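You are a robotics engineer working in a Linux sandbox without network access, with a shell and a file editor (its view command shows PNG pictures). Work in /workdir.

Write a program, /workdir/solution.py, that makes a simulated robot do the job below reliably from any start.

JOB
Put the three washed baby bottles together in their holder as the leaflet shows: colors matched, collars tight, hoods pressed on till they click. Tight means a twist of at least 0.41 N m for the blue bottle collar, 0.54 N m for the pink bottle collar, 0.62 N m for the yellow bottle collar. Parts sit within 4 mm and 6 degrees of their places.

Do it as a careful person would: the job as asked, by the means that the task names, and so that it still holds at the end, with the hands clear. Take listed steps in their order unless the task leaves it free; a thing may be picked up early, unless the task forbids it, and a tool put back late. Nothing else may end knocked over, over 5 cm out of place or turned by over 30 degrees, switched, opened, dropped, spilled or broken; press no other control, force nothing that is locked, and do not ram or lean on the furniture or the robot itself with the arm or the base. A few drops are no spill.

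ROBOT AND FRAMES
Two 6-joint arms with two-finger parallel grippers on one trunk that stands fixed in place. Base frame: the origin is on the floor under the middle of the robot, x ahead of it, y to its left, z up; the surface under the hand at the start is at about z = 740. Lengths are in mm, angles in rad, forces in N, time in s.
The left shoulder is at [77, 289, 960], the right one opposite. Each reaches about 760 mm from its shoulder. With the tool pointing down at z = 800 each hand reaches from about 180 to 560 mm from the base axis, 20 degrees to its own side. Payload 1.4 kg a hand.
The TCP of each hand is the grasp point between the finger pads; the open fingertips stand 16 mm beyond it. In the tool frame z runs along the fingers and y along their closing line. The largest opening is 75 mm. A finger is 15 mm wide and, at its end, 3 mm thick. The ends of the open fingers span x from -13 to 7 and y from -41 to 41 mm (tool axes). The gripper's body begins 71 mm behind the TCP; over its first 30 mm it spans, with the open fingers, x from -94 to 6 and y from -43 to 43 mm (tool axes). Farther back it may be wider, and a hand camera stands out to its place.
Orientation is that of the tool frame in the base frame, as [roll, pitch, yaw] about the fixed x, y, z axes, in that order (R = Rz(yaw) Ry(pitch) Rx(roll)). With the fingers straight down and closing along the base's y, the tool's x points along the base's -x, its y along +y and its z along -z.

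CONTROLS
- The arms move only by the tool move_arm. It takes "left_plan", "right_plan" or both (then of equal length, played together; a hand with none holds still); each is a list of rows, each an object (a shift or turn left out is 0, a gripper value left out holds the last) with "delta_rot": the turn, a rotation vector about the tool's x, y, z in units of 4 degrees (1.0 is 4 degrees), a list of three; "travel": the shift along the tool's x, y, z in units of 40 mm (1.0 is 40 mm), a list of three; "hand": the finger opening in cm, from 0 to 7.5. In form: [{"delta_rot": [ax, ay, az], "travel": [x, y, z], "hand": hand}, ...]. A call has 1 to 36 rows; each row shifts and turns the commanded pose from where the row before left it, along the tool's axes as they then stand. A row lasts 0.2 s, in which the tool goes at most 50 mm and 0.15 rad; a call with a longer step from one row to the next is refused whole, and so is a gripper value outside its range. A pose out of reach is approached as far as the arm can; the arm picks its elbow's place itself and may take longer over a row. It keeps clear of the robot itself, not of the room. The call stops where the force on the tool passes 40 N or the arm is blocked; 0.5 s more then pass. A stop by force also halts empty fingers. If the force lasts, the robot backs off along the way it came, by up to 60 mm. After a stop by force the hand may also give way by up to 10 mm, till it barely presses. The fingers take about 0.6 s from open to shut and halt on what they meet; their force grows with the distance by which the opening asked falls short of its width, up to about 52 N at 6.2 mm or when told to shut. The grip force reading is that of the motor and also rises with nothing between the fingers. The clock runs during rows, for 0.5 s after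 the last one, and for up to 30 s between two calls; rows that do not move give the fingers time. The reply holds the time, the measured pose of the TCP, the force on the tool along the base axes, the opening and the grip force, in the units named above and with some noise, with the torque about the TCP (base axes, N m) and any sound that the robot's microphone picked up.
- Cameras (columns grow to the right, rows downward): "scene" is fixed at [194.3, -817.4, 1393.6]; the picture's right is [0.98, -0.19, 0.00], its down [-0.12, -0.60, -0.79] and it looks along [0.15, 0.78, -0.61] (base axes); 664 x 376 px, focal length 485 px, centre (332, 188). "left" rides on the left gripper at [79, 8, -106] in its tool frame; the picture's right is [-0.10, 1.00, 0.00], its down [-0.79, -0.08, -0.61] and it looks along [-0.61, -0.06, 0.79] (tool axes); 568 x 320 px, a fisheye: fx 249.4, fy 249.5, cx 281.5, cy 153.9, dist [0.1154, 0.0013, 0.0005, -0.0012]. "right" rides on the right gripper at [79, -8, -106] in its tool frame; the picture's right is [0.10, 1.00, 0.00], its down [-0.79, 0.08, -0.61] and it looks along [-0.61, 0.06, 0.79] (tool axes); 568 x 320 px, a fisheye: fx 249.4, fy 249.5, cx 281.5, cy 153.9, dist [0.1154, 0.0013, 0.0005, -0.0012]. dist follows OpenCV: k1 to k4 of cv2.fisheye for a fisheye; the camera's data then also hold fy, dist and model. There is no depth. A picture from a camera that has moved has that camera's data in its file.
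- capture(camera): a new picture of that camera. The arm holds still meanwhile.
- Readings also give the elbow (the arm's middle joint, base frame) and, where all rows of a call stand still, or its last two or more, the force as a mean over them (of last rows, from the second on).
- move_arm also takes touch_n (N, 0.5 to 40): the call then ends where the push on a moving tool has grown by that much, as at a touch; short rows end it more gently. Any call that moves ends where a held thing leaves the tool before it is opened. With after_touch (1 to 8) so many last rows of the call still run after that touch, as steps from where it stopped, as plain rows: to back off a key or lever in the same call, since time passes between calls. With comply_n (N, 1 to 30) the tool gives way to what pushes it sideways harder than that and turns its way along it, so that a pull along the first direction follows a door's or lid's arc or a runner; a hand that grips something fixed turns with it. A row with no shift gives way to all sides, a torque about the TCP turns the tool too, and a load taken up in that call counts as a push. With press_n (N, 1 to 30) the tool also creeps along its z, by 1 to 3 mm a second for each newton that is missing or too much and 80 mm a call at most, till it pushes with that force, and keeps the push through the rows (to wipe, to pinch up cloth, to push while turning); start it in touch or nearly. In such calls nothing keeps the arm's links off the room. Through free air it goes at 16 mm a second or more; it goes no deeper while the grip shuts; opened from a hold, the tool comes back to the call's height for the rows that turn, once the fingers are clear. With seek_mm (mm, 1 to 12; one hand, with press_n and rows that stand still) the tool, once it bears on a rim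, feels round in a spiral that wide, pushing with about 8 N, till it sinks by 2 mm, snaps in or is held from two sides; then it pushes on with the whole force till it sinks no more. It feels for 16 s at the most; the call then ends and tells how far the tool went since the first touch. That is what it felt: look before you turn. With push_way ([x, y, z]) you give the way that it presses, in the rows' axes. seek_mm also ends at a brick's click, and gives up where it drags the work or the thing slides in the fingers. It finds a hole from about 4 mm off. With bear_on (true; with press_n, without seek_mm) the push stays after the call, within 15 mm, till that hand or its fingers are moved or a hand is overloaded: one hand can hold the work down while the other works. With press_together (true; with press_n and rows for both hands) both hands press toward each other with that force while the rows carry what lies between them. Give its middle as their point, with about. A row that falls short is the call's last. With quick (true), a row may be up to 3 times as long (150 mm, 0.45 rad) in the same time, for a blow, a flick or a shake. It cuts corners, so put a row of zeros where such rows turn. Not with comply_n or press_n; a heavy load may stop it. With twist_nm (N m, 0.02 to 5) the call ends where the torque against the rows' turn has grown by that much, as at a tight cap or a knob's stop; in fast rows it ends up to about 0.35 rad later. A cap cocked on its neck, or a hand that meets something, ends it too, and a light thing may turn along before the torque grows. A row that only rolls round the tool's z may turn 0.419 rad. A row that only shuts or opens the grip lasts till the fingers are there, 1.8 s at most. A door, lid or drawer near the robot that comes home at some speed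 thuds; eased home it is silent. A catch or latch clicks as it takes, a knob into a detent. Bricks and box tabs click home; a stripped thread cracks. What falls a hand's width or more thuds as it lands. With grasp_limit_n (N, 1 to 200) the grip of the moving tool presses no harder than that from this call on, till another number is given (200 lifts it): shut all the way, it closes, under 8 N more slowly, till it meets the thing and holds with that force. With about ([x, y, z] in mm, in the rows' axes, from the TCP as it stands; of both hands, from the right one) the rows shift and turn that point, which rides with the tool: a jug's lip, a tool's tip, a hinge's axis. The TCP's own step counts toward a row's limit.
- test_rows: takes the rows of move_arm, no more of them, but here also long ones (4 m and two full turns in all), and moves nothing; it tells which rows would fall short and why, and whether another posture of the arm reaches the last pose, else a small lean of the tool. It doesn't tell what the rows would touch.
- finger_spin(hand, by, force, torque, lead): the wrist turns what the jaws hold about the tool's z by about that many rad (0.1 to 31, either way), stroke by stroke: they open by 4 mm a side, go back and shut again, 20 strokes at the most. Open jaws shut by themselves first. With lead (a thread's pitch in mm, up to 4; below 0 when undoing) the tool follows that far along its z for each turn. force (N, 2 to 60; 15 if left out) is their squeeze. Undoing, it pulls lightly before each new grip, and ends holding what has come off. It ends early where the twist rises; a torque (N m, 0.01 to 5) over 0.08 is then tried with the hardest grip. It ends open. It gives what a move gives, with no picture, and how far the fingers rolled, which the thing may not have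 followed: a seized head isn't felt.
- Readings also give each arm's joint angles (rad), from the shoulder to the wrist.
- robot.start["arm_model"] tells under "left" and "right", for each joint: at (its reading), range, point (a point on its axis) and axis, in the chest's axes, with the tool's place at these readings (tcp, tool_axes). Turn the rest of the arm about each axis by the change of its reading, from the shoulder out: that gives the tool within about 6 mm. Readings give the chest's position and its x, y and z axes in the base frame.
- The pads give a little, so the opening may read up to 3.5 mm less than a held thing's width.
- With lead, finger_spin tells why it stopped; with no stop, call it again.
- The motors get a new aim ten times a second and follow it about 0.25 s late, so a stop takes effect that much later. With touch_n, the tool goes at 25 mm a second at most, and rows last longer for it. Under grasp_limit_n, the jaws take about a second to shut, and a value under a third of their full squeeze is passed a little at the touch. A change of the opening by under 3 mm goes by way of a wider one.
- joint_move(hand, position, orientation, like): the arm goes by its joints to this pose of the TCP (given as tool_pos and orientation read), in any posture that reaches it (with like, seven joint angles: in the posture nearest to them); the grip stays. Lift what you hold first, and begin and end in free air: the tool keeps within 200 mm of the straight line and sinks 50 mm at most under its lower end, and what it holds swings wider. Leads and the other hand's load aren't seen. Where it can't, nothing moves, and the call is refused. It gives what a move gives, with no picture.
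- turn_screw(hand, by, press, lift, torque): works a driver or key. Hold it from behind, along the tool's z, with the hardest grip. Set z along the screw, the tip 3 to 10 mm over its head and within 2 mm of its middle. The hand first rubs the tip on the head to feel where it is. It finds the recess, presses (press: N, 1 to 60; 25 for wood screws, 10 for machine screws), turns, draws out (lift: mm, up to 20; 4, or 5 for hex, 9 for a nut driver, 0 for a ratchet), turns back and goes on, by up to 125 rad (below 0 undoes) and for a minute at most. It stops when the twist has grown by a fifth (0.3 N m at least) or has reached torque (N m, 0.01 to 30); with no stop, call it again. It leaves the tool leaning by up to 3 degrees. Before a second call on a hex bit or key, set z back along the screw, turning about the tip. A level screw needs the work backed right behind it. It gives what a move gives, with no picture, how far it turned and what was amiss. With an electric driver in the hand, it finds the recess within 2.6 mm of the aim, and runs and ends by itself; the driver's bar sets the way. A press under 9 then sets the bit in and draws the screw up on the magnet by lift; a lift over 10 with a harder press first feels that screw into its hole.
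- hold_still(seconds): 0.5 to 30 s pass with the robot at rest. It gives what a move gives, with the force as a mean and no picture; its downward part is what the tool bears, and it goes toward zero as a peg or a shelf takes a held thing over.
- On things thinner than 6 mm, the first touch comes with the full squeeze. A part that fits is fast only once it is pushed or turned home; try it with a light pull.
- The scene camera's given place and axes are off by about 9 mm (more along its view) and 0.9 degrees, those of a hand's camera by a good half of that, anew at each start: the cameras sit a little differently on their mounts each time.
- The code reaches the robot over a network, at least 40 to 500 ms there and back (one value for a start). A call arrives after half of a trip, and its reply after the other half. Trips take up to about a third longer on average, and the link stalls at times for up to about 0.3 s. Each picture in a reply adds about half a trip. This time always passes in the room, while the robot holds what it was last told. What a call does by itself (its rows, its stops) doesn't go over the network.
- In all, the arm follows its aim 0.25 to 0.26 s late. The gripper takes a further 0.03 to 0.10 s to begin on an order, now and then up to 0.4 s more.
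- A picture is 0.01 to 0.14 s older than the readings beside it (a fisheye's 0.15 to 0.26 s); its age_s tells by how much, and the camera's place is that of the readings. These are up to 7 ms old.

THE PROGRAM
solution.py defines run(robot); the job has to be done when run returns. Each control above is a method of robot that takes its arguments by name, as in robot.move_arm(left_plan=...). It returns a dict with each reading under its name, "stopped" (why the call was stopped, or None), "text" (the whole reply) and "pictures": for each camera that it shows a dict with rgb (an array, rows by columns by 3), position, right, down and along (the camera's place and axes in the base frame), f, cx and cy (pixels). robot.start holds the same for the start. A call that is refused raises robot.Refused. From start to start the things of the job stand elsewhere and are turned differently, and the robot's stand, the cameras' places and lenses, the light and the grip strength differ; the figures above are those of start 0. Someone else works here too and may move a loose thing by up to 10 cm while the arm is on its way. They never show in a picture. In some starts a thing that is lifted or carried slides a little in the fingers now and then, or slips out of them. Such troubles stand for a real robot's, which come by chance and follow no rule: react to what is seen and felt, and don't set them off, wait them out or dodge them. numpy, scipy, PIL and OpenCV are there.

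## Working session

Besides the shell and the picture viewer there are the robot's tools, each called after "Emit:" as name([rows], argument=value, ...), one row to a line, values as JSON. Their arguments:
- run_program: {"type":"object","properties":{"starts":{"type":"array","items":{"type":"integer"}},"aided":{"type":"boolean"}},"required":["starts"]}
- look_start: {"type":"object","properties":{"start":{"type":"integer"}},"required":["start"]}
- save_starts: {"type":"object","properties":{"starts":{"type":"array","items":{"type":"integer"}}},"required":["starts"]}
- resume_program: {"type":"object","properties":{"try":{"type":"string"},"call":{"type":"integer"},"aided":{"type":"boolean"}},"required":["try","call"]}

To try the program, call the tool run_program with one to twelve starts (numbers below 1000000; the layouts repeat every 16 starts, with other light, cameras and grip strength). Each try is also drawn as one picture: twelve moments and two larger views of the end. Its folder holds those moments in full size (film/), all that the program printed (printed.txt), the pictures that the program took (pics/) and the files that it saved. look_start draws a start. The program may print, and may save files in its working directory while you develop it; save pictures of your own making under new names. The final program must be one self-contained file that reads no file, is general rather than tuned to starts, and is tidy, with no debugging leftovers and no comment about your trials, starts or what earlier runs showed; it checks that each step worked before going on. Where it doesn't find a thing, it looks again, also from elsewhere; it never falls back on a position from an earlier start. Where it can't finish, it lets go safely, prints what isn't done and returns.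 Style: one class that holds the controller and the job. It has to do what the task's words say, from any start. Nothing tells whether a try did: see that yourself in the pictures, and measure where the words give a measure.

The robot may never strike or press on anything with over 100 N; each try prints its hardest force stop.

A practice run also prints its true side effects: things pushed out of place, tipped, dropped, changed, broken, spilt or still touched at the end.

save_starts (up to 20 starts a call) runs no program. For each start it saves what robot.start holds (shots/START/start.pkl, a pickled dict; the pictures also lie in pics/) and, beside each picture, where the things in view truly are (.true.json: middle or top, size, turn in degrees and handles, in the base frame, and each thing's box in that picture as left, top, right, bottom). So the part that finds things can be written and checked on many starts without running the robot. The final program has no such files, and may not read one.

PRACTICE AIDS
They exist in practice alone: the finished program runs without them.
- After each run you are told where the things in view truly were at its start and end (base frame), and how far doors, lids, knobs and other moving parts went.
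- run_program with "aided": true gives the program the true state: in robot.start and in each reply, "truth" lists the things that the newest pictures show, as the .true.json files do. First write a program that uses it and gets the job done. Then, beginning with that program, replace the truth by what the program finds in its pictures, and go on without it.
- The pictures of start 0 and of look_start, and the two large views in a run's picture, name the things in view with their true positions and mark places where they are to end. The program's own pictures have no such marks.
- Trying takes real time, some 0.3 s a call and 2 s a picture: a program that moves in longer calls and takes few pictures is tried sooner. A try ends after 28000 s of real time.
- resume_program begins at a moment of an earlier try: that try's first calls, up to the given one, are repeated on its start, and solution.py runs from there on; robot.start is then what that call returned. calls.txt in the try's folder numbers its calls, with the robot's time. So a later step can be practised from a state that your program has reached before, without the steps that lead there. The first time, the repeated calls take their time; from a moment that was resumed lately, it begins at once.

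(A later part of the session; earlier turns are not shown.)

```bash
cd /workdir; cat src/f_search.py src/g_plan.py
```

```text
    # ---------------------------------------------------------------- finding things

    def unmasked(self, view):
        """A picture that is 1 where no hand is in the way."""
        if not hasattr(view, "mask"):
            height, width = view.image.shape[:2]
            pixels = np.stack(np.meshgrid(np.arange(2, width, 4), np.arange(2, height, 4)), -1)
            camera = self.camera(view)
            points = apply(camera, 300 * self.rays(view, pixels.reshape(-1, 2)))
            free = ~self.behind_hands(view, camera[:3, 3], points, margin=4).reshape(pixels.shape[:2])
            view.mask = cv2.resize(np.float32(free), (width, height))
            view.mask[[0, -1]] = view.mask[:, [0, -1]] = 0
        return view.mask

    def balance(self, views):
        """Notes each camera's colour cast, taking the brightest things that it saw for white."""
        for arm in self.arms.values():
            pixels = np.vstack([view.image[::3, ::3].reshape(-1, 3) for view in views if view.posture.arm is arm])
            pixels = pixels[pixels.max(1) < 0.97]
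            bright = pixels[pixels.min(1) > np.percentile(pixels.min(1), 92)]
            arm.white = np.median(bright / bright.mean(1, keepdims=True), 0)

    @staticmethod
    def likeness(view, kind, colour):
        """From 0 to 1, how much each pixel has the part's colour; glare shifts and pales a colour."""
        hue, saturation, value = cv2.split(cv2.cvtColor(view.image / view.posture.arm.white, cv2.COLOR_RGB2HSV))
        glare = 1 + np.clip(20 * view.image.max(2) - 18.5, 0, 1.5)
        off = ((hue - HUES[colour][0] + 180) % 360 - 180) / HUES[colour][1] / glare
        least, usual = SATURATION[kind]
        return (np.exp(-np.square(off * off)) * np.clip((saturation * glare - least) / (usual - least), 0, 1)
                * np.clip(value / 0.08 - 0.75, 0, 1))

    @staticmethod
    def floor_grid(area, step):
        x, y = np.meshgrid(*(np.arange(low, high, step) for low, high in area.T), indexing="ij")
        return np.dstack([x, y, np.full_like(x, TABLE)])

    @staticmethod
    def peaks(score, count, apart):
        """Indices of the highest local peaks of a map."""
        tops = np.argwhere(score >= cv2.dilate(np.float32(score), np.ones((apart, apart), np.uint8)) - 1e-7)
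        return [tuple(top) for top in tops[np.argsort(-score[tuple(tops.T)])[:count]]]

    def colour_votes(self, views, kind, colour, feet):
        """For a grid of places of an upright part, the share of the pictures that show its colours there."""
        votes, voters = np.zeros((2, len(SPOTS[kind]), *feet.shape[:2]))
        for view in views:
            camera = self.camera(view)
            toward = camera[:3, 3] - feet
            level, nearness = unit(toward * [1, 1, 0]), np.minimum(1, (350 / norm(toward, axis=2)) ** 2)
            like = self.likeness(view, kind, colour)
            for k, (radius, height, coloured) in enumerate(SPOTS[kind]):
                pixels = self.project(view, camera, feet + radius * level + height * EZ)
                weight = self.sample(self.unmasked(view), pixels) * nearness
                votes[k] += weight * abs(1 - coloured - self.sample(like, pixels))
                voters[k] += weight
        shares = votes / (voters + 0.3)
        coloured = np.array(SPOTS[kind])[:, 2] > 0
        return np.float32(shares[coloured].mean(0) * np.minimum(1, 2 * shares[~coloured].min(0, initial=1)))

    def best_views(self, views, point, count=5):
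        def merit(view):
            camera = self.camera(view)
            pixels = self.project(view, camera, point + 15 * np.vstack([np.eye(3), -np.eye(3)]))
            return self.sample(self.unmasked(view), pixels[None]).mean() ** 2 / norm(point - camera[:3, 3])
        return sorted(views, key=merit, reverse=True)[:count]

    def crowded(self, kind, pose):
        """Whether a known part already fills this place."""
        shape = self.shapes[kind]
        middle = apply(pose, EZ * shape.height / 2)
        return any(norm((apply(self.pose(part), EZ * part.shape.height / 2) - middle)[:2])
                   < 0.7 * (shape.radius + part.shape.radius)
                   for part in self.parts if not self.carrier(part))

    def search(self, views, kind, colour, area):
        """Fits of upright parts of this kind and colour in the pictures, each with a merit of up to about 1."""
        feet = self.floor_grid(area, 4.0) + STAND.get(kind, 0) * EZ
        votes = self.colour_votes(views, kind, colour, feet)
        score = cv2.GaussianBlur(votes, (0, 0), 1.5) - cv2.GaussianBlur(votes, (0, 0), 8)
        found, tried = [], 0
        for top in self.peaks(score, 20, 13):
            pose = frame(np.eye(3), feet[top])
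            if score[top] < 0.08 or tried > 2 + 2 * self.wanted[kind, colour] or self.crowded(kind, pose):
                continue
            tried += 1
            spread = [6, 6, 1.5 if self.parts else 5, 0.003, 0.003, 0.003]
            fit = self.fit(self.best_views(views, apply(pose, EZ * SPOTS[kind][0][1])), self.shapes[kind], pose,
                           np.diag(np.square(spread)))
            if fit:
                fit.kind, fit.colour = kind, colour
                fit.votes = self.colour_votes(views, kind, colour, fit.pose[None, None, :3, 3])[0, 0]
                fit.merit = fit.match / USUAL_MATCH[kind] * min(1, fit.votes / 0.45) ** 0.5
                found.append(fit)
        return found

    def rim_votes(self, views, feet):
        """For a grid of places 2 mm apart, how clearly the pictures show a cup's rim round each."""
        rims = feet + (self.shapes["cup"].height - 1) * EZ
        grain, voters = np.zeros((*rims.shape[:2], 2)), np.full(rims.shape[:2], 0.5)
        for view in views:
            camera = self.camera(view)
            pixels = self.project(view, camera, rims)
            weight = self.sample(self.unmasked(view), pixels) * np.minimum(
                1, (300 / norm(rims - camera[:3, 3], axis=2)) ** 3)
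            grain += weight[..., None] * self.grain(self.sample(view.image, pixels))
            voters += weight
        across, down = np.meshgrid(*[np.arange(-36, 37, 2.0)] * 2)
        ring = (abs(np.hypot(across, down) - 29) < 3) * (across + 1j * down) ** 2 / (across ** 2 + down ** 2 + 1e-9)
        return sum(cv2.filter2D(np.float32(grain[..., k] / voters), -1, part / abs(ring).sum())
                   for k, part in enumerate((ring.real, ring.imag)))

    def search_holder(self, views, area):
        """The pose of the holder, found as three cups or their bottles in a row, its x to the left; or None."""
        feet, rest = self.floor_grid(area, 2.0), HEIGHTS["bottle"][2]
        rims, maps, marks = self.rim_votes(views, feet), [], []
        for colour, way in zip(COLOURS, (1, 0, -1)):
            filled = self.cups and self.on(self.cups[colour], "bottle")
            maps.append(cv2.GaussianBlur(self.colour_votes(views, "bottle", colour, feet + rest * EZ), (0, 0), 3) / 2
                        if filled else rims)
            marks.append(("bottle" if filled else "cup", np.array([way * CUP_PITCH, 0, rest if filled else 0])))
        headings = np.arange(0, np.pi, 0.025)
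        rows = np.array([sum(
            cv2.warpAffine(votes, np.c_[np.eye(2), -foot[0] / 2 * np.array([np.sin(heading), np.cos(heading)])],
                           votes.shape[::-1]) for votes, (_, foot) in zip(maps, marks)) for heading in headings])
        top = self.peaks(rows.max(0), 1, 3)[0]
        pose = frame(rot(headings[rows[:, top[0], top[1]].argmax()] * EZ), feet[top])
        fits = [self.fit(self.best_views(views, apply(pose, foot + 30 * EZ)), self.shapes[kind],
                         pose @ frame(np.eye(3), foot), np.diag(np.square([4, 4, 1, 0.003, 0.003, 0.003])),
                         self.riders(self.holder) if self.holder else ()) for kind, foot in marks]
        return pose if np.median([fit.match if fit else 0 for fit in fits]) > 0.4 else None

    def adopt(self, fit):
        """Takes a part that a search has found into the filter."""
        pose = frame(np.eye(3), [*fit.pose[:2, 3], TABLE + STAND.get(fit.kind, 0)])
        spread = [3, 3, 0.3, 0.002, 0.002, 0.002]
        stack = next((each for each in self.lost if (each[0].kind, each[0].colour) == (fit.kind, fit.colour)), None)
        if stack:
            self.lost.remove(stack)
            self.parts += stack
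            self.put(stack[0], None, pose, spread)
        part = stack[0] if stack else self.add_part(fit.kind, fit.colour, pose, spread)
        self.wanted -= Counter([(fit.kind, fit.colour)])
        for edges in fit.outlines:
            self.sight(edges.view, part)

    def pick_out(self, views, area, least, colours=HUES):
        """Adopts the best fits of the parts still wanted; one far from the other parts counts for less."""
        fits = [fit for kind, colour in self.wanted if colour in colours
                for fit in self.search(views, kind, colour, area)]
        for fit in fits:
            away = min((norm((self.pose(part) - fit.pose)[:2, 3]) for part in self.parts), default=0)
            fit.merit -= np.interp(away, [130, 230], [0, 0.2])
        for fit in sorted(fits, key=lambda fit: -fit.merit):
            if fit.merit > least and self.wanted[fit.kind, fit.colour] and not self.crowded(fit.kind, fit.pose):
                self.adopt(fit)

    def adopt_holder(self, views, pose):
        spread = [4, 4, 0.3, 0.002, 0.002, 0.04]
        if self.holder:
            self.put(self.holder, None, pose, spread)
        else:
            self.holder = self.add_part("holder", None, pose, spread)
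            self.cups = {colour: self.add_part("cup", colour, frame(np.eye(3), way * CUP_PITCH * EX),
                                               [0.05] * 3 + [1e-4] * 3, self.holder)
                         for colour, way in zip(COLOURS, (1, 0, -1))}
        self.holder.seated = True
        for cup in self.cups.values():
            self.confirm(views, self.on(cup, "bottle") or cup)

    def adopt_rack(self):
        """The rack stands under the vents that were found at its height."""
        vents = [part for part in self.parts if part.kind == "vent" and part.parent is None]
        if not vents or self.wanted["vent", "green"]:
            return
        feet = np.array([self.pose(vent)[:2, 3] for vent in vents])
        along = self.pose(self.rack)[:2, 0] if self.rack else np.array([1.0, 0])
        if len(vents) > 1:
            line = np.linalg.svd(feet - feet.mean(0))[2][0]
            along = line * np.copysign(1, line @ along)
        middle = feet.mean(0) - along * np.mean([vent.slot for vent in vents])
        pose, spread = frame(rot(np.arctan2(along[1], along[0]) * EZ), [*middle, TABLE]), [0.01] * 3 + [1e-4] * 3
        self.rack = self.rack or self.add_part("rack", None, pose, spread)
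        self.put(self.rack, None, pose, spread)
        for vent in vents:
            self.attach(vent, self.rack)
            vent.slot = vent.local[0, 3]

    def confirm(self, views, part):
        """Learns from the best pictures of a part; False if they show that it is not there."""
        middle = apply(self.pose(part), EZ * part.shape.height / 2)
        matches = [self.sight(view, part) for view in self.best_views(views, middle)]
        return np.median([match for match in matches if match is not None] or [1]) > 0.55

    def identify(self, views, area=WORK_AREA, least=0.7):
        """Adopts what the pictures show of the things that are wanted, the surest first."""
        self.pick_out(views, area, 0.85, ("blue", "pink", "green"))
        for merit in sorted({0.85, 0.7, least}, reverse=True):
            self.pick_out(views, area, merit)
        if not (self.holder and self.holder.seated):
            pose = self.search_holder(views, area)
            if pose is not None:
                self.adopt_holder(views, pose)
        self.adopt_rack()

    # ---------------------------------------------------------------- planning

    def riders(self, thing):
        """The thing and all parts that it carries."""
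        return [thing] + [rider for part in self.parts if part.parent is thing for rider in self.riders(part)]

    def obstacles(self, ignore=()):
        """Rounded blocks on the table, as rows of x, y, heading, half length, half width, rounding and top."""
        carried = [part for arm in self.arms.values() for part in self.riders(arm)]
        rows = []
        for part in self.parts + self.stands:
            pose = self.pose(part)
            if part in ignore or part in carried:
                continue
            if part.shape:
                half = pose[:3, 2] * part.shape.height / 2
                middle, sideways = pose[:3, 3] + half, norm(pose[:2, 2])
                rows.append([*middle[:2], np.arctan2(half[1], half[0]), norm(half[:2]), 0, part.shape.radius,
                             middle[2] + abs(half[2]) + part.shape.radius * sideways])
            else:
                length, width, height = BLOCKS[part.kind]
                rows.append([*pose[:2, 3], np.arctan2(pose[1, 0], pose[0, 0]), length, width, 0, TABLE + height])
        return np.array(rows + self.surroundings + [ROBOT_STAND])

    def note_surroundings(self):
        """The free table lies among the parts; the neighbours' work stands on either side of them."""
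        feet = np.float32([self.pose(part)[:2, 3] for part in self.parts])
        self.ground = cv2.convexHull(feet)
        self.surroundings = [[500, y, 0, 500, 300, 0, 830] for y in (feet[:, 1].max() + 380, feet[:, 1].min() - 380)]

    def balls(self, arm, opening, load=True):
        """Balls, in the tool's frame, that fill the hand, and what it carries."""
        finger = FINGER_BALLS + [0, opening / 2, 0, 0]
        balls = [finger, finger * [1, -1, 1, 1], BODY_BALLS]
        for part in self.riders(arm)[1:] if load else ():
            rim = [(part.shape.radius * np.cos(angle), part.shape.radius * np.sin(angle), height)
                   for angle in np.arange(8) * np.pi / 4 for height in (0, part.shape.height)]
            balls.append(np.c_[apply(inv(self.tool(arm)) @ self.pose(part), rim), np.zeros(len(rim))])
        return np.vstack(balls)

    @staticmethod
    def gaps(pose, balls, obstacles):
        """For each ball and obstacle, the room between them sideways and upward."""
        points = apply(pose, balls[:, :3])
        x, y, heading, length, width, rounding, top = obstacles.T
        local = ((points[:, 0] + 1j * points[:, 1])[:, None] - x - 1j * y) * np.exp(-1j * heading)
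        aside = np.hypot(np.maximum(abs(local.real) - length, 0), np.maximum(abs(local.imag) - width, 0))
        return aside - rounding - balls[:, 3:], points[:, 2:] - top - balls[:, 3:]

    @staticmethod
    def grasp_pose(kind, foot, heading, tilt):
        lowest, depth = GRASPS[kind][:2]
        pose = hand_pose(foot + EZ * (lowest + (14.5 - depth) * np.cos(tilt) + 4 * np.sin(tilt)), heading, tilt)
        return shifted(pose, -depth * pose[:3, 2])

    @staticmethod
    def bearing(arm, point):
        return np.arctan2(point[1] - arm.points[0, 1], point[0] - arm.points[0, 0])

    def ease(self, arm, pose, balls, obstacles, rise):
        """Up to 1, how well the hand fits at pose and rise above it; below 0 it collides or cannot reach."""
        leeway = min(self.leeway(arm, pose), self.leeway(arm, raised(pose, rise)))
        if leeway < 0:
            return leeway - 1
        aside, above = self.gaps(pose, balls, obstacles)
        over_table = apply(pose, BODY_BALLS[-1, :3])[2] - BODY_BALLS[-1, 3] - TABLE
        return min(1, leeway / 0.1, np.maximum(aside - 1, 2.5 * above).min() / 18, (over_table + 7) / 18)

    def approaches(self, kind, foot, rise, ignore):
        """For each hand and tilt, headings from which a part at foot might be held, and the ease of each."""
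        obstacles, table = self.obstacles(ignore), {}
        for (hand, arm), tilt in product(self.arms.items(), TILTS):
            balls = self.balls(arm, GRASPS[kind][2], load=False)
            headings = self.bearing(arm, foot) + SWINGS
            table[hand, tilt] = headings, np.array([
                self.ease(arm, self.grasp_pose(kind, foot, heading, tilt), balls, obstacles, rise)
                for heading in headings])
        return table

    def best_approaches(self, kind, foot, rise, ignore):
        return {way: (ease[best], headings[best])
                for way, (headings, ease) in self.approaches(kind, foot, rise, ignore).items()
                for best in [(ease - 0.12 * abs(SWINGS)).argmax()]}

    def handle_of(self, part):
        """A bottle with its collar screwed on is held by the collar."""
        collar = self.on(part, "collar")
        return collar if collar and collar.turned else part

    def ways_from(self, part, ignore=()):
        handle = self.handle_of(part)
        return self.best_approaches(handle.kind, self.pose(handle)[:3, 3], self.rise_over(handle),
                                    [*self.stack_of(part), *ignore])

    def ways_to(self, part, place):
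        clear, _, rest, _ = HEIGHTS[part.kind]
        handle = self.handle_of(part)
        foot = apply(self.pose(place), (rest + (self.pose(handle) - self.pose(part))[2, 3]) * EZ)
        return self.best_approaches(handle.kind, foot, clear - rest + 15, self.stack_of(place))

    def rise_over(self, part):
        """How far a hand must rise from gripping the part to be clear of its stack."""
        top = max(self.pose(each)[2, 3] + each.shape.height for each in self.stack_of(part))
        return top - self.pose(part)[2, 3] - GRASPS[part.kind][0] + 16

    def stack_of(self, part):
        """The parts that stand or lie on one axis with this one."""
        while getattr(part.parent, "shape", None):
            part = part.parent
        return self.riders(part)

    @staticmethod
    def route(sources, targets):
        """The best hand and tilt for both ends of a move."""
        def merit(way):
            eases = sources[way][0], targets[way][0]
            return min(eases) + 0.1 * sum(eases) - 0.3 * abs(way[1] - 0.5)
        way = max(sources, key=merit)
        return SimpleNamespace(hand=way[0], tilt=way[1], take=sources[way][1], give=targets[way][1], merit=merit(way),
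                               ease=min(sources[way][0], targets[way][0]))

    def within_reach(self, arm, pose):
        inward = unit((arm.points[0] - pose[:3, 3]) * [1, 1, 0])
        tries = (shifted(pose, inward * distance) for distance in range(0, 120, 4))
        return next((each for each in tries if self.leeway(arm, each) > 0.025), pose)

    def lifted(self, pose, balls, obstacles):
        """The pose raised until the balls are clear of all that stands below and close beside them."""
        aside, above = self.gaps(pose, balls, obstacles)
        return raised(pose, (14 - above[aside < 14]).max(initial=0))

    def way_over(self, arm, goal, opening):
        """Poses that lead the hand and its load up, round the arm's base over all things, and down to goal."""
        start, pivot = self.tool(arm), arm.points[0]
        obstacles, balls = self.obstacles(), self.balls(arm, opening)
        swing = self.bearing(arm, goal[:3, 3]) - self.bearing(arm, start[:3, 3])
        end, span = turned(goal, -swing * EZ, pivot), norm((goal - start)[:2, 3])
        count = int(max(span / 28, (norm(rotvec(end[:3, :3] @ start[:3, :3].T)) + abs(swing)) / 0.1)) + 2
        path = [self.lifted(turned(blend(start, end, share), swing * share * EZ, pivot), balls, obstacles)
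                for share in np.linspace(0, 1, count)]
        ends = [self.within_reach(arm, path[0]), self.within_reach(arm, path[-1])]
        if span > 60:
            path = [raised(pose, max(0, CRUISE - (apply(pose, balls[:, :3])[:, 2] - balls[:, 3]).min()))
                    for pose in path]
        heights = np.array([self.lifted(self.within_reach(arm, pose), balls, obstacles)[2, 3] for pose in path])
        heights = np.minimum(np.maximum.accumulate(heights), np.maximum.accumulate(heights[::-1])[::-1])
        path = [self.within_reach(arm, raised(pose, height - pose[2, 3])) for pose, height in zip(path, heights)]
        return [ends[0], *path, ends[1], goal]
```

```bash
cd /workdir; cat src/h_handle.py
```

```text
    # ---------------------------------------------------------------- handling

    def travel(self, arm, goal, opening=None):
        """Moves the hand over everything to goal."""
        arm.parked, arm.opening = False, opening or arm.opening
        width = max(opening or 0, self.read(arm, "gripper_width"))
        self.move(arm, *self.way_over(arm, goal, width), opening=opening)

    def park(self, arm):
        if not arm.parked:
            self.travel(arm, hand_pose(np.array(PARKING) * [1, arm.side, 1], 0.3 * arm.side, 0.3))
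            arm.parked = True

    def load(self, arm):
        return next((part for part in self.parts if part.parent is arm), None)

    def near(self, point, distance=110):
        return [part for part in self.parts if norm((self.pose(part)[:3, 3] - point)[:2]) < distance]

    def inspect(self, arm, needed, others=()):
        """Takes a picture and learns from the parts in it; those needed must be where they are expected."""
        if arm.gripped and not self.holds(arm):
            raise Mishap(f"the {arm.gripped.kind} slipped from the fingers")
        view = self.look(arm)
        for part in dict.fromkeys(each for each in others if each not in needed):
            self.sight(view, part)
        for part in needed:
            match = self.sight(view, part)
            if match is not None and match < 0.55:
                self.doubt = part
                raise Mishap(f"the {part.colour} {part.kind} is not where it was")

    def holds(self, arm):
        return self.read(arm, "gripper_width") > GRASPS[arm.gripped.kind][3] - 4

    def close_on(self, arm, part):
        width = self.grip(arm, 0)
        if abs(width - GRASPS[part.kind][3]) > 3.5:
            part.misses += 1
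            raise Mishap(f"the fingers closed to {width:.0f} mm on the {part.kind}")
        arm.gripped = part

    def take_over(self, arm, part):
        """Notes that the hand carries the part, centred between its fingers."""
        self.disturb(part, 0.7)
        self.attach(part, arm)
        part.seated = False
        self.loosen(part, [0.7, 2, 0.7, 0.02, 0.012, 0.02])
        self.pin(part, part.local[:3, 3] * [1, 0, 1], unit(part.local[:3, 2] * [1, 0, 1]),
                 [99, 0.4, 99, 0.004, 9, 0.004])

    def reach_for(self, arm, part, heading, tilt, deeper=0.0):
        """Brings the open fingers round a standing part; after a miss they go a little less deep."""
        def goal(rise=0.0):
            pose = self.grasp_pose(part.kind, self.pose(part)[:3, 3], heading, tilt)
            return raised(pose, rise - deeper + part.misses % 3)

        self.park(self.arms[OTHER[arm.name]])
        rise, arm.tilt = self.rise_over(part) + deeper, tilt
        self.travel(arm, goal(rise), GRASPS[part.kind][2])
        self.inspect(arm, [part], self.near(self.pose(part)[:3, 3]))
        self.move(arm, goal(rise - 10), goal(), step=12)
        self.inspect(arm, [part])
        self.settle(arm, goal(), within=1.2)

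    def fetch(self, part, place, route):
        """Picks up a part that is meant for place."""
        arm, handle = self.arms[route.hand], self.handle_of(part)
        self.reach_for(arm, handle, route.take, route.tilt)
        self.pick_up(arm, part, place)

    def pick_up(self, arm, part, place):
        rise = 20 + (0 if part.parent is None else 50 if part.kind == "vent" else 25)
        self.close_on(arm, self.handle_of(part))
        self.take_over(arm, part)
        part.place = place
        self.inspect(arm, [part])
        self.move(arm, self.within_reach(arm, raised(self.tool(arm), rise)), step=12)

    def holding_at(self, arm, target, heading):
        """The hand's pose at which the part that it carries has the target's foot and axis."""
        held, pose = inv(self.tool(arm)) @ self.pose(self.load(arm)), hand_pose(0, heading, arm.tilt)
        axes = rot(leaning(pose[:3, :3] @ held[:3, 2], target[:3, 2])) @ pose[:3, :3]
        return frame(axes, target[:3, 3] - axes @ held[:3, 3])

    def seating(self, part, place):
        return apply(inv(self.pose(place)), self.pose(part)[:3, 3])

    def insert(self, arm, part, place, heading):
        """Lowers a carried part into or onto its place until it rests there; the hand keeps hold of it."""
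        def goal(height, aside=(0, 0)):
            return self.holding_at(arm, self.pose(place) @ frame(np.eye(3), [*aside, height]), heading)

        def check(*needed):
            self.inspect(arm, needed, self.near(self.pose(place)[:3, 3]) + self.riders(part))

        clear, close, rest, _ = HEIGHTS[part.kind]
        self.travel(arm, goal(clear + 16))
        check(part, place)
        for aside in ((0, 0), (0, 0), (0, 1.2), (0, -1.2), (1.2, 0), (-1.2, 0)):
            if close < clear < self.seating(part, place)[2]:
                self.move(arm, goal(clear + 6), goal(close, aside), step=10)
            else:
                self.move(arm, goal(close, aside), step=10)
            check(part)
            self.settle(arm, goal(close, aside), within=0.7)
            self.move(arm, goal(rest - 1.5, aside), step=5, push=0)
            self.move(arm, self.tool(arm), push=4)
            self.disturb(place, 0.4)
            self.disturb(part, 0.3)
            check(part)
            if self.seating(part, place)[2] < rest + 3.5:
                return
        raise Mishap(f"the {part.colour} {part.kind} does not go in")

    def heard(self, *sounds):
        return any(sound in line for line in self.reading["text"].splitlines() if "heard" in line for sound in sounds)

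    def press_home(self, arm, hood):
        for force in (10, 17, 24, 31):
            self.move(arm, self.tool(arm), push=force)
            if self.heard("snap", "click"):
                return
        raise Mishap(f"the {hood.colour} hood does not click")

    def withdraw(self, arm, part):
        """Lifts the open hand off a stack and looks at the part that it has left there."""
        top = max(self.pose(each)[2, 3] + each.shape.height for each in self.stack_of(part))
        self.move(arm, self.within_reach(arm, raised(self.tool(arm), top + 25 - self.tool(arm)[2, 3])), step=15)
        self.inspect(arm, [part], self.stack_of(part))

    def sits_right(self, part):
        local = self.local(part)
        return norm(local[:2, 3]) < 3.2 and local[2, 3] < HEIGHTS[part.kind][2] + 3 and norm(local[:2, 2]) < 0.09

    def fit_on(self, arm, part, place, heading):
        """Puts a carried part in its place."""
        height = HEIGHTS[part.kind][2 if part.kind == "collar" else 3]
        self.insert(arm, part, place, heading)
        if part.kind == "hood":
            self.press_home(arm, part)
        self.let_go(arm)
        self.attach(part, place)
        self.loosen(part, [0.7, 0.7, 1.5, 0.02, 0.02, 0])
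        self.disturb(place, 0.4)
        self.pin(part, height * EZ, EZ, [0.5 if part.kind == "bottle" else 1.5] * 2 + [1.5, 0.02, 0.02, 9])
        self.withdraw(arm, part)
        if not self.sits_right(part):
            self.doubt = part
            raise Mishap(f"the {part.colour} {part.kind} does not sit right")
        part.seated = True
        if part.kind != "collar":
            self.pin(part, height * EZ, EZ, [99, 99, 0.3, 0.008, 0.008, 9])

    def free_spot(self, part, sources, targets):
        """A free place among the parts, and a route there, from which the part is easily taken to targets."""
        grid = self.floor_grid(WORK_AREA, 15.0).reshape(-1, 3)
        grid = grid[[cv2.pointPolygonTest(self.ground, tuple(point[:2]), False) > 0 for point in grid]]
        room = self.gaps(np.eye(4), np.c_[grid, 0 * grid[:, 0]], self.obstacles(self.riders(part)))[0].min(1)
        handle, options = self.handle_of(part), []
        while room.max() > part.shape.radius + 15 and len(options) < 8:
            spot = grid[(np.minimum(room, 70) - 0.02 * norm(grid - TWIST_PLACE, axis=1)).argmax()]
            foot = spot + (self.pose(handle) - self.pose(part))[2, 3] * EZ
            ways = self.best_approaches(handle.kind, foot, self.rise_over(handle), self.riders(part))
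            route = self.route(sources, ways)
            options.append((min(route.merit, self.route(ways, targets).merit), spot, route))
            room = np.where(norm(grid - spot, axis=1) < 60, 0, room)
        if not options:
            raise Unfinished(f"there is no free place for the {part.colour} {part.kind}")
        return max(options, key=lambda option: option[0])[1:]

    def set_down(self, arm, part, targets):
        """Stands a carried part on the table."""
        spot, route = self.free_spot(part, {(arm.name, arm.tilt): (1, None)}, targets)
        self.travel(arm, self.holding_at(arm, frame(np.eye(3), spot + 25 * EZ), route.give))
        self.inspect(arm, [part], self.near(spot, 160))
        self.move(arm, self.holding_at(arm, frame(np.eye(3), spot - 2 * EZ), route.give), step=6, push=0)
        self.move(arm, self.tool(arm), push=3)
        self.let_go(arm)
        self.put(part, None, frame(np.eye(3), [*self.pose(part)[:2, 3], TABLE]), [2, 2, 0.3, 0.002, 0.002, 0.002])
        self.withdraw(arm, part)

    def deliver(self, arm):
        """Takes the carried part to its place, or to the table if its turn has not come or this hand cannot."""
        part = self.load(arm)
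        targets = self.ways_to(part, part.place)
        ease, heading = targets[arm.name, arm.tilt]
        if part.kind == "vent" or ease > 0.1 and (part.kind == "bottle") == (part.place.kind == "cup"):
            self.fit_on(arm, part, part.place, heading)
        else:
            self.set_down(arm, part, targets)

    # ---------------------------------------------------------------- collars

    def stroke_plan(self, collar):
        """The hand, tilt and falling run of headings for the longest stroke round a collar on its bottle."""
        options = []
        for (hand, tilt), (headings, ease) in self.approaches(
                "collar", self.pose(collar)[:3, 3] - 4 * EZ, 55, self.stack_of(collar)).items():
            for first, last in combinations(range(len(headings)), 2):
                span, least = headings[last] - headings[first], ease[first:last + 1].min()
                if least > 0 and span < 1.7:
                    merit = span * min(1, least / 0.6) - 0.5 * abs(tilt - 0.5) - 0.1 * abs(SWINGS[[first, last]].sum())
                    options.append((merit, self.arms[hand], tilt, headings[first:last + 1][::-1]))
        if not options:
            raise Unfinished(f"no hand can turn the {collar.colour} collar")
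        return max(options, key=lambda option: option[0])[1:]

    def run_down(self, collar):
        """Screws a collar down in the holder, stroke by stroke, pushing so that the bottle stays.

        Gives the arm, whose open fingers are still round the collar."""
        arm, tilt, headings = self.stroke_plan(collar)
        span = headings[0] - headings[-1]
        self.reach_for(arm, collar, headings[0], tilt, deeper=2)
        for _ in range(int(22 / span)):
            if collar.turned > 8 and self.local(collar)[2, 3] < HEIGHTS["collar"][3] + 0.8:
                return arm
            self.close_on(arm, collar)
            start, foot = self.tool(arm), self.pose(collar)[:3, 3]
            self.move(arm, *[turned(start, (heading - headings[0]) * EZ, foot) for heading in headings[1:]],
                      step=20, turn=0.2, push=12)
            collar.turned += span
            self.let_go(arm)
            self.disturb(collar, 0.6)
            self.loosen(collar, [0, 0, 0.6, 0, 0, 0])
            self.move(arm, *[self.grasp_pose("collar", foot - 2 * EZ, heading, tilt) for heading in headings[-2::-1]],
                      step=20, turn=0.2)
            self.inspect(arm, [collar], self.stack_of(collar))
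            self.settle(arm, self.grasp_pose("collar", self.pose(collar)[:3, 3] - 2 * EZ, headings[0], tilt), 1.5)
        raise Mishap(f"the {collar.colour} collar does not run down its thread")

    def twist(self, bottle, upper, lower, angle):
        """Turns the collar's hand and the bottle's hand against each other; gives the twist between them."""
        aims = {}
        for arm, way in ((upper, -1), (lower, 1)):
            axis = arm.aim @ inv(self.tool(arm)) @ self.pose(bottle)
            aims[arm.name] = [turned(arm.aim, way * angle * share * axis[:3, 2], axis[:3, 3])
                              for share in (0.35, 0.7, 1, 1, 1)]
        if not self.send(aims):
            raise Mishap(f"the hands were stopped: {self.reading['stopped']}")
        return (self.read(upper, "moment") - self.read(lower, "moment"))[2] / 2

    def twist_tight(self, collar, upper, lower, heading):
        """Grips the body of the bottle that the upper hand holds by its collar, and twists as far as the arms go."""
        def grasp(back=0):
            return hand_pose(apply(self.pose(bottle), 40 * EZ), heading, 1.35) @ frame(np.eye(3), -back * EZ)

        bottle, steps = collar.parent, 0
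        self.travel(lower, grasp(110), 75)
        try:
            for back in (45, 0):
                self.inspect(lower, [bottle])
                self.move(lower, grasp(back), step=15)
            self.inspect(lower, [bottle])
            self.settle(lower, grasp(), within=1.5)
            self.close_on(lower, bottle)
            while not collar.tight and steps < 16:
                collar.tight, steps = self.twist(bottle, upper, lower, 0.04) > 2 * TIGHT[collar.colour], steps + 1
            while steps and self.twist(bottle, upper, lower, -0.04) > 0.25:
                steps -= 1
        finally:
            lower.gripped = None
            self.send({upper.name: [self.slack(upper)] * 3, lower.name: [self.slack(lower)] * 3 + [75]})
            self.move(lower, self.tool(lower) @ frame(np.eye(3), -110 * EZ), step=25)
            self.disturb(bottle, 1)

    def tighten(self, collar):
        """The bottle turns in its cup, so it is lifted out and the collar is twisted tight against the other hand."""
        upper, bottle = self.run_down(collar), collar.parent
        lower, across = self.arms[OTHER[upper.name]], (1.6 if upper.name == "right" else -1.1)
        self.pick_up(upper, bottle, bottle.parent)
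        for _ in range(8):
            self.travel(upper, self.holding_at(upper, frame(np.eye(3), TWIST_PLACE), across))
            self.inspect(upper, [bottle], self.riders(bottle))
            self.twist_tight(collar, upper, lower, -across)
            if collar.tight:
                return self.park(lower)
        raise Mishap(f"the {collar.colour} collar does not get tight")
```

```bash
cd /workdir; cat src/i_job.py; cat tools/traced.py tools/fake.py tools/show.py
```

```text
    # ---------------------------------------------------------------- mishaps

    def lose(self, part):
        """Notes that a part, with what is in it or screwed on it, has to be searched for."""
        screwed = self.handle_of(part) is not part
        for rider in self.riders(part)[1:]:
            if rider.kind != "vent" and not (screwed and rider.kind != "hood"):
                self.lose(rider)
        self.put(part, None, self.pose(part), np.ones(6))
        part.seated = False
        self.lost.append(self.riders(part))
        self.parts = [each for each in self.parts if each not in self.lost[-1]]
        self.wanted[part.kind, part.colour] += 1

    def get_clear(self):
        """After a mishap each hand keeps what it carries, lets go of all else, and rises."""
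        for arm in self.arms.values():
            load = self.load(arm)
            if load and not self.holds(arm):
                self.lose(load)
            if not arm.parked:
                if not self.load(arm):
                    self.let_go(arm)
                balls = self.balls(arm, self.read(arm, "gripper_width"))
                goal = self.lifted(raised(self.tool(arm), 15), balls, self.obstacles())
                self.move(arm, self.within_reach(arm, goal), step=12)
        self.shaken = False

    def look_from(self, arm, poses):
        """Pictures from these poses of the hand, each moved as far as need be to be safe and within reach."""
        self.park(self.arms[OTHER[arm.name]])
        views = []
        for pose in poses:
            for _ in range(2):
                pose = self.within_reach(arm, self.lifted(pose, self.balls(arm, 75), self.obstacles()))
            if self.leeway(arm, pose) > 0:
                self.travel(arm, pose, 75)
                views.append(self.look(arm))
        return views

    def look_around(self, point):
        """Pictures of the neighbourhood of a point from three sides."""
        arm = min((arm for arm in self.arms.values() if not self.load(arm)),
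                  key=lambda arm: norm(arm.points[0] - point))
        return self.look_from(arm, [hand_pose(point, self.bearing(arm, point) + swing, 0.3)
                                    @ frame(np.eye(3), [45, 0, -190]) for swing in (-0.9, 0, 0.9)])

    def look_everywhere(self):
        """Pictures of the whole work place, from other poses than those of the first survey."""
        return [view for arm in self.arms.values() if not self.load(arm) for view in self.look_from(arm, [
            self.survey_pose(arm, x - 30, y + 35, z + 15, 0.8 * heading - 0.2, tilt, 0)
            for x, y, z, heading, tilt, _ in SURVEY])]

    def review(self, views, point):
        """Checks the things round a point against the pictures; what is not there any more is lost."""
        marks = [self.on(cup, "bottle") or cup for cup in self.cups.values()]
        if np.mean([self.confirm(views, mark) for mark in marks]) < 0.5:
            self.holder.seated = False
        for part in self.near(point, 170):
            if part not in self.parts or part.kind == "cup" or self.carrier(part) or self.covered(part):
                continue
            if self.holder in self.chain_of(part) and not self.holder.seated:
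                continue
            if not self.confirm(views, part):
                for each in self.riders(self.rack)[1:] if part.parent is self.rack else [part]:
                    self.lose(each)
            elif part.parent and part.parent is part.place:
                part.seated = self.sits_right(part) and (part.seated or part.kind != "hood")

    def covered(self, part):
        order = list(HEIGHTS)
        return part.kind != "bottle" and any(self.on(part.parent, kind) for kind in order[order.index(part.kind) + 1:]
                                             if part.parent)

    def find_again(self):
        """Searches for what is lost or in doubt: where it was, and failing that everywhere."""
        suspect = self.doubt or (self.lost[0][0] if self.lost else self.holder)
        if suspect and self.ground is not None:
            point = self.pose(suspect)[:3, 3]
            point[2] = TABLE + (80 if self.holder in self.chain_of(suspect) else 30)
            views = self.look_around(point)
            self.review(views, point)
            self.doubt, count = None, self.wanted.total()
            self.identify(views, point[:2] + [[-230], [230]])
            if self.all_found() or self.wanted.total() < count:
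                return
        views = self.look_everywhere()
        if self.ground is not None:
            for part in [each for each in self.parts if each.parent is None]:
                if not self.confirm(views, part):
                    self.lose(part)
        self.identify(views, least=0.5)
        if not self.all_found():
            raise Unfinished("not found: " + (", ".join(" ".join(each[::-1]) for each in self.wanted) or "the holder"))

    def all_found(self):
        return not self.wanted and self.holder and self.holder.seated

    # ---------------------------------------------------------------- the job

    def find_parts(self):
        views = self.survey()
        self.calibrate(views)
        self.balance(views)
        self.identify(views)
        if not self.all_found():
            self.find_again()
        self.note_surroundings()

    def on(self, parent, kind):
        return next((part for part in self.parts if parent and part.parent is parent and part.kind == kind), None)

    def place_for(self, kind, colour):
        cup = self.cups.get(colour)
        return cup if kind == "bottle" else self.on(cup, "bottle")

    def loose(self, kind):
        return [part for part in self.parts if part.kind == kind and part.parent in (None, self.rack)]

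    def left_to_do(self):
        """Kind and colour of each place that is not yet filled as it should be, in the leaflet's order."""
        fitted = {(kind, colour): self.on(self.place_for(kind, colour), kind) for kind in HEIGHTS for colour in COLOURS}
        return [key for key, part in fitted.items() if not (part and part.seated and (part.tight or key[0] != "collar"))]

    def clear_behind_holder(self):
        """Fetches forward a part that the bottles would put out of the hands' reach."""
        loose, around = [part for part in self.parts if part.parent is None], self.surroundings
        for part in (each for each in loose if each.kind != "bottle" and not each.place):
            sources = self.ways_from(part)
            self.surroundings = around + [[*self.pose(cup)[:2, 3], 0, 0, 0, 26, TABLE + 120] for cup in self.cups.values()]
            later = max(self.ways_from(part, loose).values())[0]
            self.surroundings = around
            if later < min(0.45, max(sources.values())[0] - 0.2):
                place = self.cups["pink"]
                return self.fetch(part, place, self.free_spot(part, sources, self.ways_to(part, place))[1])
        self.cleared = True

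    def fetch_next(self, kind, colours):
        """Picks up the part of this kind that is easiest to bring to one of these bottles."""
        options = []
        for part in self.loose(kind):
            sources = self.ways_from(part)
            for place in (self.place_for(kind, colour) for colour in colours if part.colour in (colour, "green", "amber")):
                options.append((self.route(sources, self.ways_to(part, place)), part, place))
        if not options:
            raise Unfinished(f"there is no {kind} left")
        route, part, place = max(options, key=lambda option: option[0].merit)
        if route.ease < 0.15 and kind == "vent":
            spare = [(self.route(self.ways_from(vent), self.ways_to(vent, place)), vent)
                     for vent in self.parts if vent.kind == kind and vent.seated and not self.covered(vent)]
            route, part = max(spare + [(route, part)], key=lambda option: option[0].merit)
        elif route.ease < 0.15:
            route = self.free_spot(part, self.ways_from(part), self.ways_to(part, place))[1]
        self.fetch(part, place, route)

    def go_on_with(self, kind, colours):
        """The next move toward having this kind of part fitted on the bottles of these colours."""
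        begun = next(filter(None, (self.on(self.place_for(kind, colour), kind) for colour in colours)), None)
        if not begun:
            self.fetch_next(kind, colours)
        elif begun.seated:
            self.tighten(begun)
        else:
            self.fetch(begun, begun.parent, self.route(self.ways_from(begun), self.ways_to(begun, begun.parent)))

    def check_all(self):
        point = self.pose(self.holder)[:3, 3]
        self.review(self.look_around(point + 110 * EZ), point)
        self.checked = self.all_found() and not self.left_to_do()

    def next_step(self):
        carrying, due = [arm for arm in self.arms.values() if self.load(arm)], self.left_to_do()
        if self.shaken:
            self.get_clear()
        elif self.doubt and self.carrier(self.doubt):
            self.disturb(self.doubt, 5)
            self.doubt = None
        elif self.doubt or not self.all_found():
            self.find_again()
        elif carrying:
            self.park(self.arms[OTHER[carrying[0].name]])
            self.deliver(carrying[0])
        elif not self.cleared:
            self.clear_behind_holder()
        elif due:
            self.go_on_with(due[0][0], [colour for kind, colour in due if kind == due[0][0]])
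        else:
            self.check_all()

    def work(self):
        mishaps = 0
        for _ in range(150):
            try:
                self.next_step()
            except Mishap as mishap:
                print(f"Trying again: {mishap}.")
                self.shaken, mishaps = True, mishaps + 1
            if self.checked or mishaps > 15:
                break

    def stand_down(self):
        """Puts down what the hands still hold and takes them clear."""
        for _ in range(3):
            try:
                if self.shaken:
                    self.get_clear()
                for arm in sorted(self.arms.values(), key=lambda arm: bool(self.load(arm))):
                    if self.load(arm):
                        self.set_down(arm, self.load(arm), self.ways_to(self.load(arm), self.load(arm).place))
                    self.park(arm)
                return
            except (Mishap, Unfinished, self.robot.Refused):
                self.shaken = True

    def run(self):
        try:
            self.find_parts()
            self.work()
        except (Mishap, Unfinished, self.robot.Refused) as trouble:
            print(f"Stopped: {trouble}.")
        self.stand_down()
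        due = ", ".join(f"{kind} of the {colour} bottle" for kind, colour in self.left_to_do())
        print(f"Not done: {due}." if due else "All three bottles are put together.")
from dev import *
from main import *
import main
class Traced(BottleAssembler):
    events=None; base_call=0; depth=0; quiet=False
    def n(s): return s.base_call+len(s.robot.log)
    def note(s,tag,**k):
        if s.events is None: s.events=[]
        s.events.append(dict(k,tag=tag,call=s.n(),t=s.reading['time_s']))
    def snap(s): return dict(parts=[(p.kind,p.colour,s.pose(p),getattr(p.parent,'kind',getattr(p.parent,'name',None))) for p in s.parts],tools={h:s.tool(a) for h,a in s.arms.items()})
    def sight(s,view,part):
        m=super().sight(view,part); view.__dict__.setdefault('seen',{})[id(part)]=m; return m
    def look(s,arm):
        v=super().look(arm); s.last=v; v.call=s.n(); v.pic=sum(e[0]=='capture' for e in s.robot.log)-1; return v
    def inspect(s,arm,needed,others=()):
        n=s.n()
        try: return super().inspect(arm,needed,others)
        finally:
          if s.n()>n:
            v=s.last; s.note('inspect',who=sys._getframe(2 if sys._getframe(1).f_code.co_name=='check' else 1).f_code.co_name,hand=arm.name,needed=[s.parts.index(q) for q in needed],seen={i:v.seen[id(p)] for i,p in enumerate(s.parts) if id(p) in getattr(v,'seen',{})},truth=s.robot.truth,pic=v.pic,camera=s.camera(v),openings=v.openings,**s.snap())
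    def move_hands(s,goals,**k):
        r=super().move_hands(goals,**k)
        s.note('move',who=[f.name for f in traceback.extract_stack() if f.filename.endswith('main.py') and f.name!='move'][-1],push=k.get('push'),
               **{h:dict(miss=(s.tool(s.arms[h])-g[-1])[:3,3],lead=s.lead(s.arms[h]),q=s.arms[h].q,play=s.arms[h].play,load=s.load(s.arms[h]) and (s.load(s.arms[h]).kind,s.load(s.arms[h]).colour,s.pose(s.load(s.arms[h])),h)) for h,g in goals.items()},truth=s.reading.get('truth'))
        return r
    def checkpoint(s):
        if s.quiet or s.n()==getattr(s,'saved',0): return
        s.saved=s.n()
        r,e,l=s.robot,s.events,s.__dict__.pop('last',None); n=s.n(); s.robot=s.events=None
        try: pickle.dump(s,open(f'state{n}.pkl','wb'))
        finally: s.robot,s.events=r,e
        s.dump()
    def dump(s): s.robot.save(); pickle.dump(s.events,open('events.pkl','wb'))
def _wrap(name,save):
    def f(s,*a,**k):
        if save: s.checkpoint()
        d=' '.join(f'{x.colour} {x.kind}' if hasattr(x,'kind') else x.name if hasattr(x,'mount') else '%s %.2f take %.2f give %.2f ease %.2f'%(x.hand,x.tilt,x.take,x.give,x.ease) if hasattr(x,'give') else '%.2f'%x if isinstance(x,float) else x if isinstance(x,str) else '' for x in a)
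        s.note('call',name=name,what=d); r=getattr(BottleAssembler,name)(s,*a,**k)
        s.note('done',name=name,result=r if isinstance(r,(float,str,bool)) else None); return r
    setattr(Traced,name,f)
for name in('fetch','fit_on','set_down','run_down','tighten','twist','press_home','close_on','find_again','get_clear','check_all','lose','next_step','set_upright','look_everywhere'):
    if hasattr(BottleAssembler,name): _wrap(name,name=='next_step')
def finish(a):
    try: a.work()
    except (Mishap,Unfinished) as e: main.print('Stopped: %s'%e)
    a.stand_down(); main.print(str(a.left_to_do()))
Traced.finish=finish
def go(robot,resume=None,entry='run'):
    R=Rec(robot); t=time.time()
    if resume:
        a=pickle.load(open(resume,'rb')); a.robot=R; a.base_call=int(resume.split('state')[-1][:-4])
    else: a=Traced(R)
    main.print=lambda t:(a.note('say',text=t),print(a.n(),t))
    try: getattr(a,entry)()
    except Exception as e: a.note('crash',text=traceback.format_exc()); print('CRASH',repr(e),[(f.name,f.lineno) for f in traceback.extract_tb(e.__traceback__) if 'main' in f.filename][-3:]); a.checkpoint()
    finally: a.dump(); print('calls',a.n(),'real %.0f cpu %.0f'%(time.time()-t,time.process_time()))
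"""a perfect kinematic robot without pictures: runs the job's logic and checks the paths against the obstacle model"""
from traced import *
class Fake:
    class Refused(Exception): pass
    def __init__(s,a): s.a=a; s.log=[]; s.truth=None; s.r=dict(a.reading); s.cmd={h:a.arms[h].aim.copy() for h in HANDS}; s.rows=0; s.worst={}
    def move_arm(s,**k):
        a=s.a; who=[f.name for f in traceback.extract_stack() if f.filename.endswith('main.py')]; s.rows+=max(len(v) for v in k.values())+2.5
        for h in HANDS:
            arm=a.arms[h]
            for row in k.get(h+'_plan',[]):
                if 'hand' in row:
                    kind=[f.f_locals.get('part').kind for f,_ in traceback.walk_stack(None) if f.f_code.co_name=='close_on']
                    s.r[h+'_gripper_width']=row['hand']*10 or GRASPS[kind[0]][3]
                s.cmd[h]=s.cmd[h]@frame(rot(np.radians(np.array(row.get('delta_rot',[0,0,0]))*4)),np.array(row.get('travel',[0,0,0]))*40)
                q=a.joints(arm,s.cmd[h])-arm.bias-arm.strain; q0=a.joints(arm,s.pose(h)); q=q0+np.sign(q-q0)*np.maximum(abs(q-q0)-FRICTION_LAG,0)
                P=a.chain(arm,q)[0]; s.r[h+'_tool_pos']=P[:3,3]; s.r[h+'_orientation']=Rotation.from_matrix(P[:3,:3]).as_euler('xyz')
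                if 'travel' in who:
                    T=a.true_tool(a.posture(arm,q))[0]; g=np.maximum(*a.gaps(T,a.balls(arm,s.r[h+'_gripper_width']),a.obstacles())).min()
                    key=who[who.index('travel')-1]; s.worst[key]=min(s.worst.get(key,(99,))[0],g),
                    s.worst['lee']=min(s.worst.get('lee',(9,))[0],a.leeway(arm,T)),
        if 'twist' in who: s.r['left_moment']=s.r['right_moment']=[0,0,0]; s.k=getattr(s,'k',0)+1; up=[h for h in HANDS if len(a.riders(a.arms[h]))>1][0]; s.r[up+'_moment']=[0,0,[1,2,3,1,0][(s.k-1)%5]]
        s.r['text']='heard: snap'; s.r['stopped']=None; s.log.append(('move_arm',)); return dict(s.r)
    def pose(s,h): return frame(Rotation.from_euler('xyz',s.r[h+'_orientation']).as_matrix(),s.r[h+'_tool_pos'])
class Blind(Traced):
    quiet=True
    def seating(s,p,q):
        v=super().seating(p,q); return v-3*EZ
    def inspect(s,arm,needed,others=()):
        s.robot.log.append(('capture',))
        if sys._getframe(1).f_code.co_name=='run_down': s.mean[needed[0].unknowns[2]]-=.9
    def review(s,views,point): pass
    def look(s,arm): s.robot.log.append(('capture',))
for s in map(int,sys.argv[1:]):
    a=pickle.load(open(f'/tmp/world{s}.pkl','rb')); a.__class__=Blind
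    a.robot=Fake(a); t=time.process_time()
    try: a.work(); a.stand_down()
    except Exception as e: print(s,repr(e),[(f.name,f.lineno) for f in traceback.extract_tb(e.__traceback__)][-3:])
    C=lambda n:[e['what'] for e in a.events if e.get('name')==n and e['tag']=='call']
    print(s,a.left_to_do(),'calls',len(a.robot.log),'sim s %.0f'%(a.robot.rows*.2),'cpu %.0f'%(time.process_time()-t),{k:round(float(v[0]),2) for k,v in a.robot.worst.items()},C('set_down'),'hard',[w for w in C('fetch') if float(w.split()[-1])<.35],len(C('fit_on')))
"""show.py RUN [first last] : trace with errors against the truth;  show.py RUN -p call,call,... : overlays"""
from dev import *
from main import *
from montage import montage
def kind_of(t): k=[k for k in('collar','hood','baby','stand','vent','nipple','holder') if k in t['name']]; return {'baby':'bottle'}.get(k[0],k[0]) if k else None
def true_foot(part,truth,off=0):
    k,c,P,_=part; C=[]
    for t in truth or []:
        if k=='cup' and kind_of(t)=='holder':
            a=np.radians(t['yaw']); C+=[(np.array([*t['centre'][:2],t['foot_top_z'][0]])+j*88*np.array([np.cos(a),np.sin(a),0]),t['tilt']) for j in(-1,0,1)]
        elif kind_of(t)==k and (c not in COLOURS or c in t['name']): C.append((np.array([*t['centre'][:2],t['foot_top_z'][0]]),t['tilt']))
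    if not C: return None,None
    p,tilt=min(C,key=lambda p:norm(p[0]-P[:3,3]-off))
    return (p,tilt) if norm(p-P[:3,3]-off)<45 or c in COLOURS and k!='cup' else (None,None)
def mid(part): return np.array([*apply(part[2],EZ*PROFILES[part[0]][np.argmax([p[1] for p in PROFILES[part[0]]])][1]/2)[:2],part[2][2,3]])
def gauge(E):
    for e in E:
        if e['tag']=='inspect' and e['truth']:
            D=[(t-mid(p)) for p in e['parts'] for t in [true_foot(p,e['truth'])[0]] if t is not None and p[3] not in HANDS]
            if len(D)>2: return np.median(D,0)*[1,1,0]
    return np.zeros(3)
def run_dir(r): return glob.glob('/workdir/runs/%s*'%r.replace('_','_start'))[0] if '/' not in r else r
def overlay(d,e,a,crop=None):
    st,L=pickle.load(open(d+'/rec.pkl','rb')); p=[x for x in L if x[0]=='capture'][e['pic']][2]['pictures'][e['hand']]
    im=cv2.imread(picture_files(d)[e['pic']]); v=SimpleNamespace(focal=np.array([p['f'],p['fy']]),centre=np.array([p['cx'],p['cy']]),bend=np.r_[p['dist'][::-1],1])
    g=min(2.5,110/im[:200].mean()); im=cv2.resize(np.uint8(np.clip(im*max(g,1),0,255)),None,fx=2,fy=2,interpolation=cv2.INTER_CUBIC); C=e['camera']
    for i,(k,c,P,_) in enumerate(e['parts']):
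        if i in e['seen'] or i in e['needed']:
            pts=apply(P,a.outline(a.shapes[k],apply(inv(P),C[:3,3]),3.)[0])
            for u in (a.project(v,C,pts)+.5)*2-.5: cv2.circle(im,(int(u[0]*8),int(u[1]*8)),7,(0,0,255) if i in e['needed'] else (0,255,0),-1,cv2.LINE_AA,3)
    im=im[::-1,::-1]
    return im[:,248:888].copy() if crop else im.copy()
if __name__=='__main__':
    d=run_dir(sys.argv[1]); E=pickle.load(open(d+'/events.pkl','rb')); off=gauge(E)
    if len(sys.argv)>2 and sys.argv[2] in('-p','-w'):
        a=BottleAssembler.__new__(BottleAssembler); a.shapes={k:a.make_shape(k) for k in PROFILES}; C=list(map(int,sys.argv[3].split(',')))
        S=[e for c in C for e in E if e['tag']=='inspect' and e['call']==c]; wide=sys.argv[2]=='-w'
        montage([overlay(d,e,a,not wide) for e in S],'/workdir/view/a.png',min(len(S),2 if wide else 3),.7 if wide else .8,['%d %s'%(e['call'],e['who']) for e in S]); sys.exit()
    lo,hi=(int(sys.argv[2]),int(sys.argv[3])) if len(sys.argv)>3 else (0,1e9); st,L=pickle.load(open(d+'/rec.pkl','rb'))
    f=lambda v:'(%s)'%' '.join('%.1f'%x for x in v)
    for e in E:
        if not lo<=e['call']<=hi: continue
        if e['tag']=='call' and e['name'] not in('next_step','close_on','twist'): print(e['call'],e['name'],e['what'])
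        if e['tag']=='done' and e['name']=='twist': print('%.2f'%e['result'],end=' ')
        if e['tag'] in('crash','say'): print(e['call'],e['text'].strip().split('\n')[-1])
        if e['tag']=='inspect':
            s='  %d %s %s'%(e['call'],e['who'],e['hand'][0].upper()); T=[]
            for i in e['needed']:
                p=e['parts'][i]; t,tilt=true_foot(p,e['truth'],off); m=e['seen'].get(i); T.append(t)
                s+=' | %s %s z%.1f t%.1f'%(p[0],'--' if m is None else '%.2f'%m,p[2][2,3],np.degrees(np.arccos(p[2][2,2])))+(' err%s t%d'%(f(mid(p)+off-t),tilt) if t is not None else '')
            if len(T)==2:
                s+=' || est'+f(mid(e['parts'][e['needed'][0]])-e['parts'][e['needed'][1]][2][:3,3])+(' true'+f(T[0]-T[1]) if all(t is not None for t in T) else '')
            print(s,'o:',' '.join('%s%.1f'%(e['parts'][i][0][:2],m) for i,m in e['seen'].items() if i not in e['needed'] and m is not None))
```

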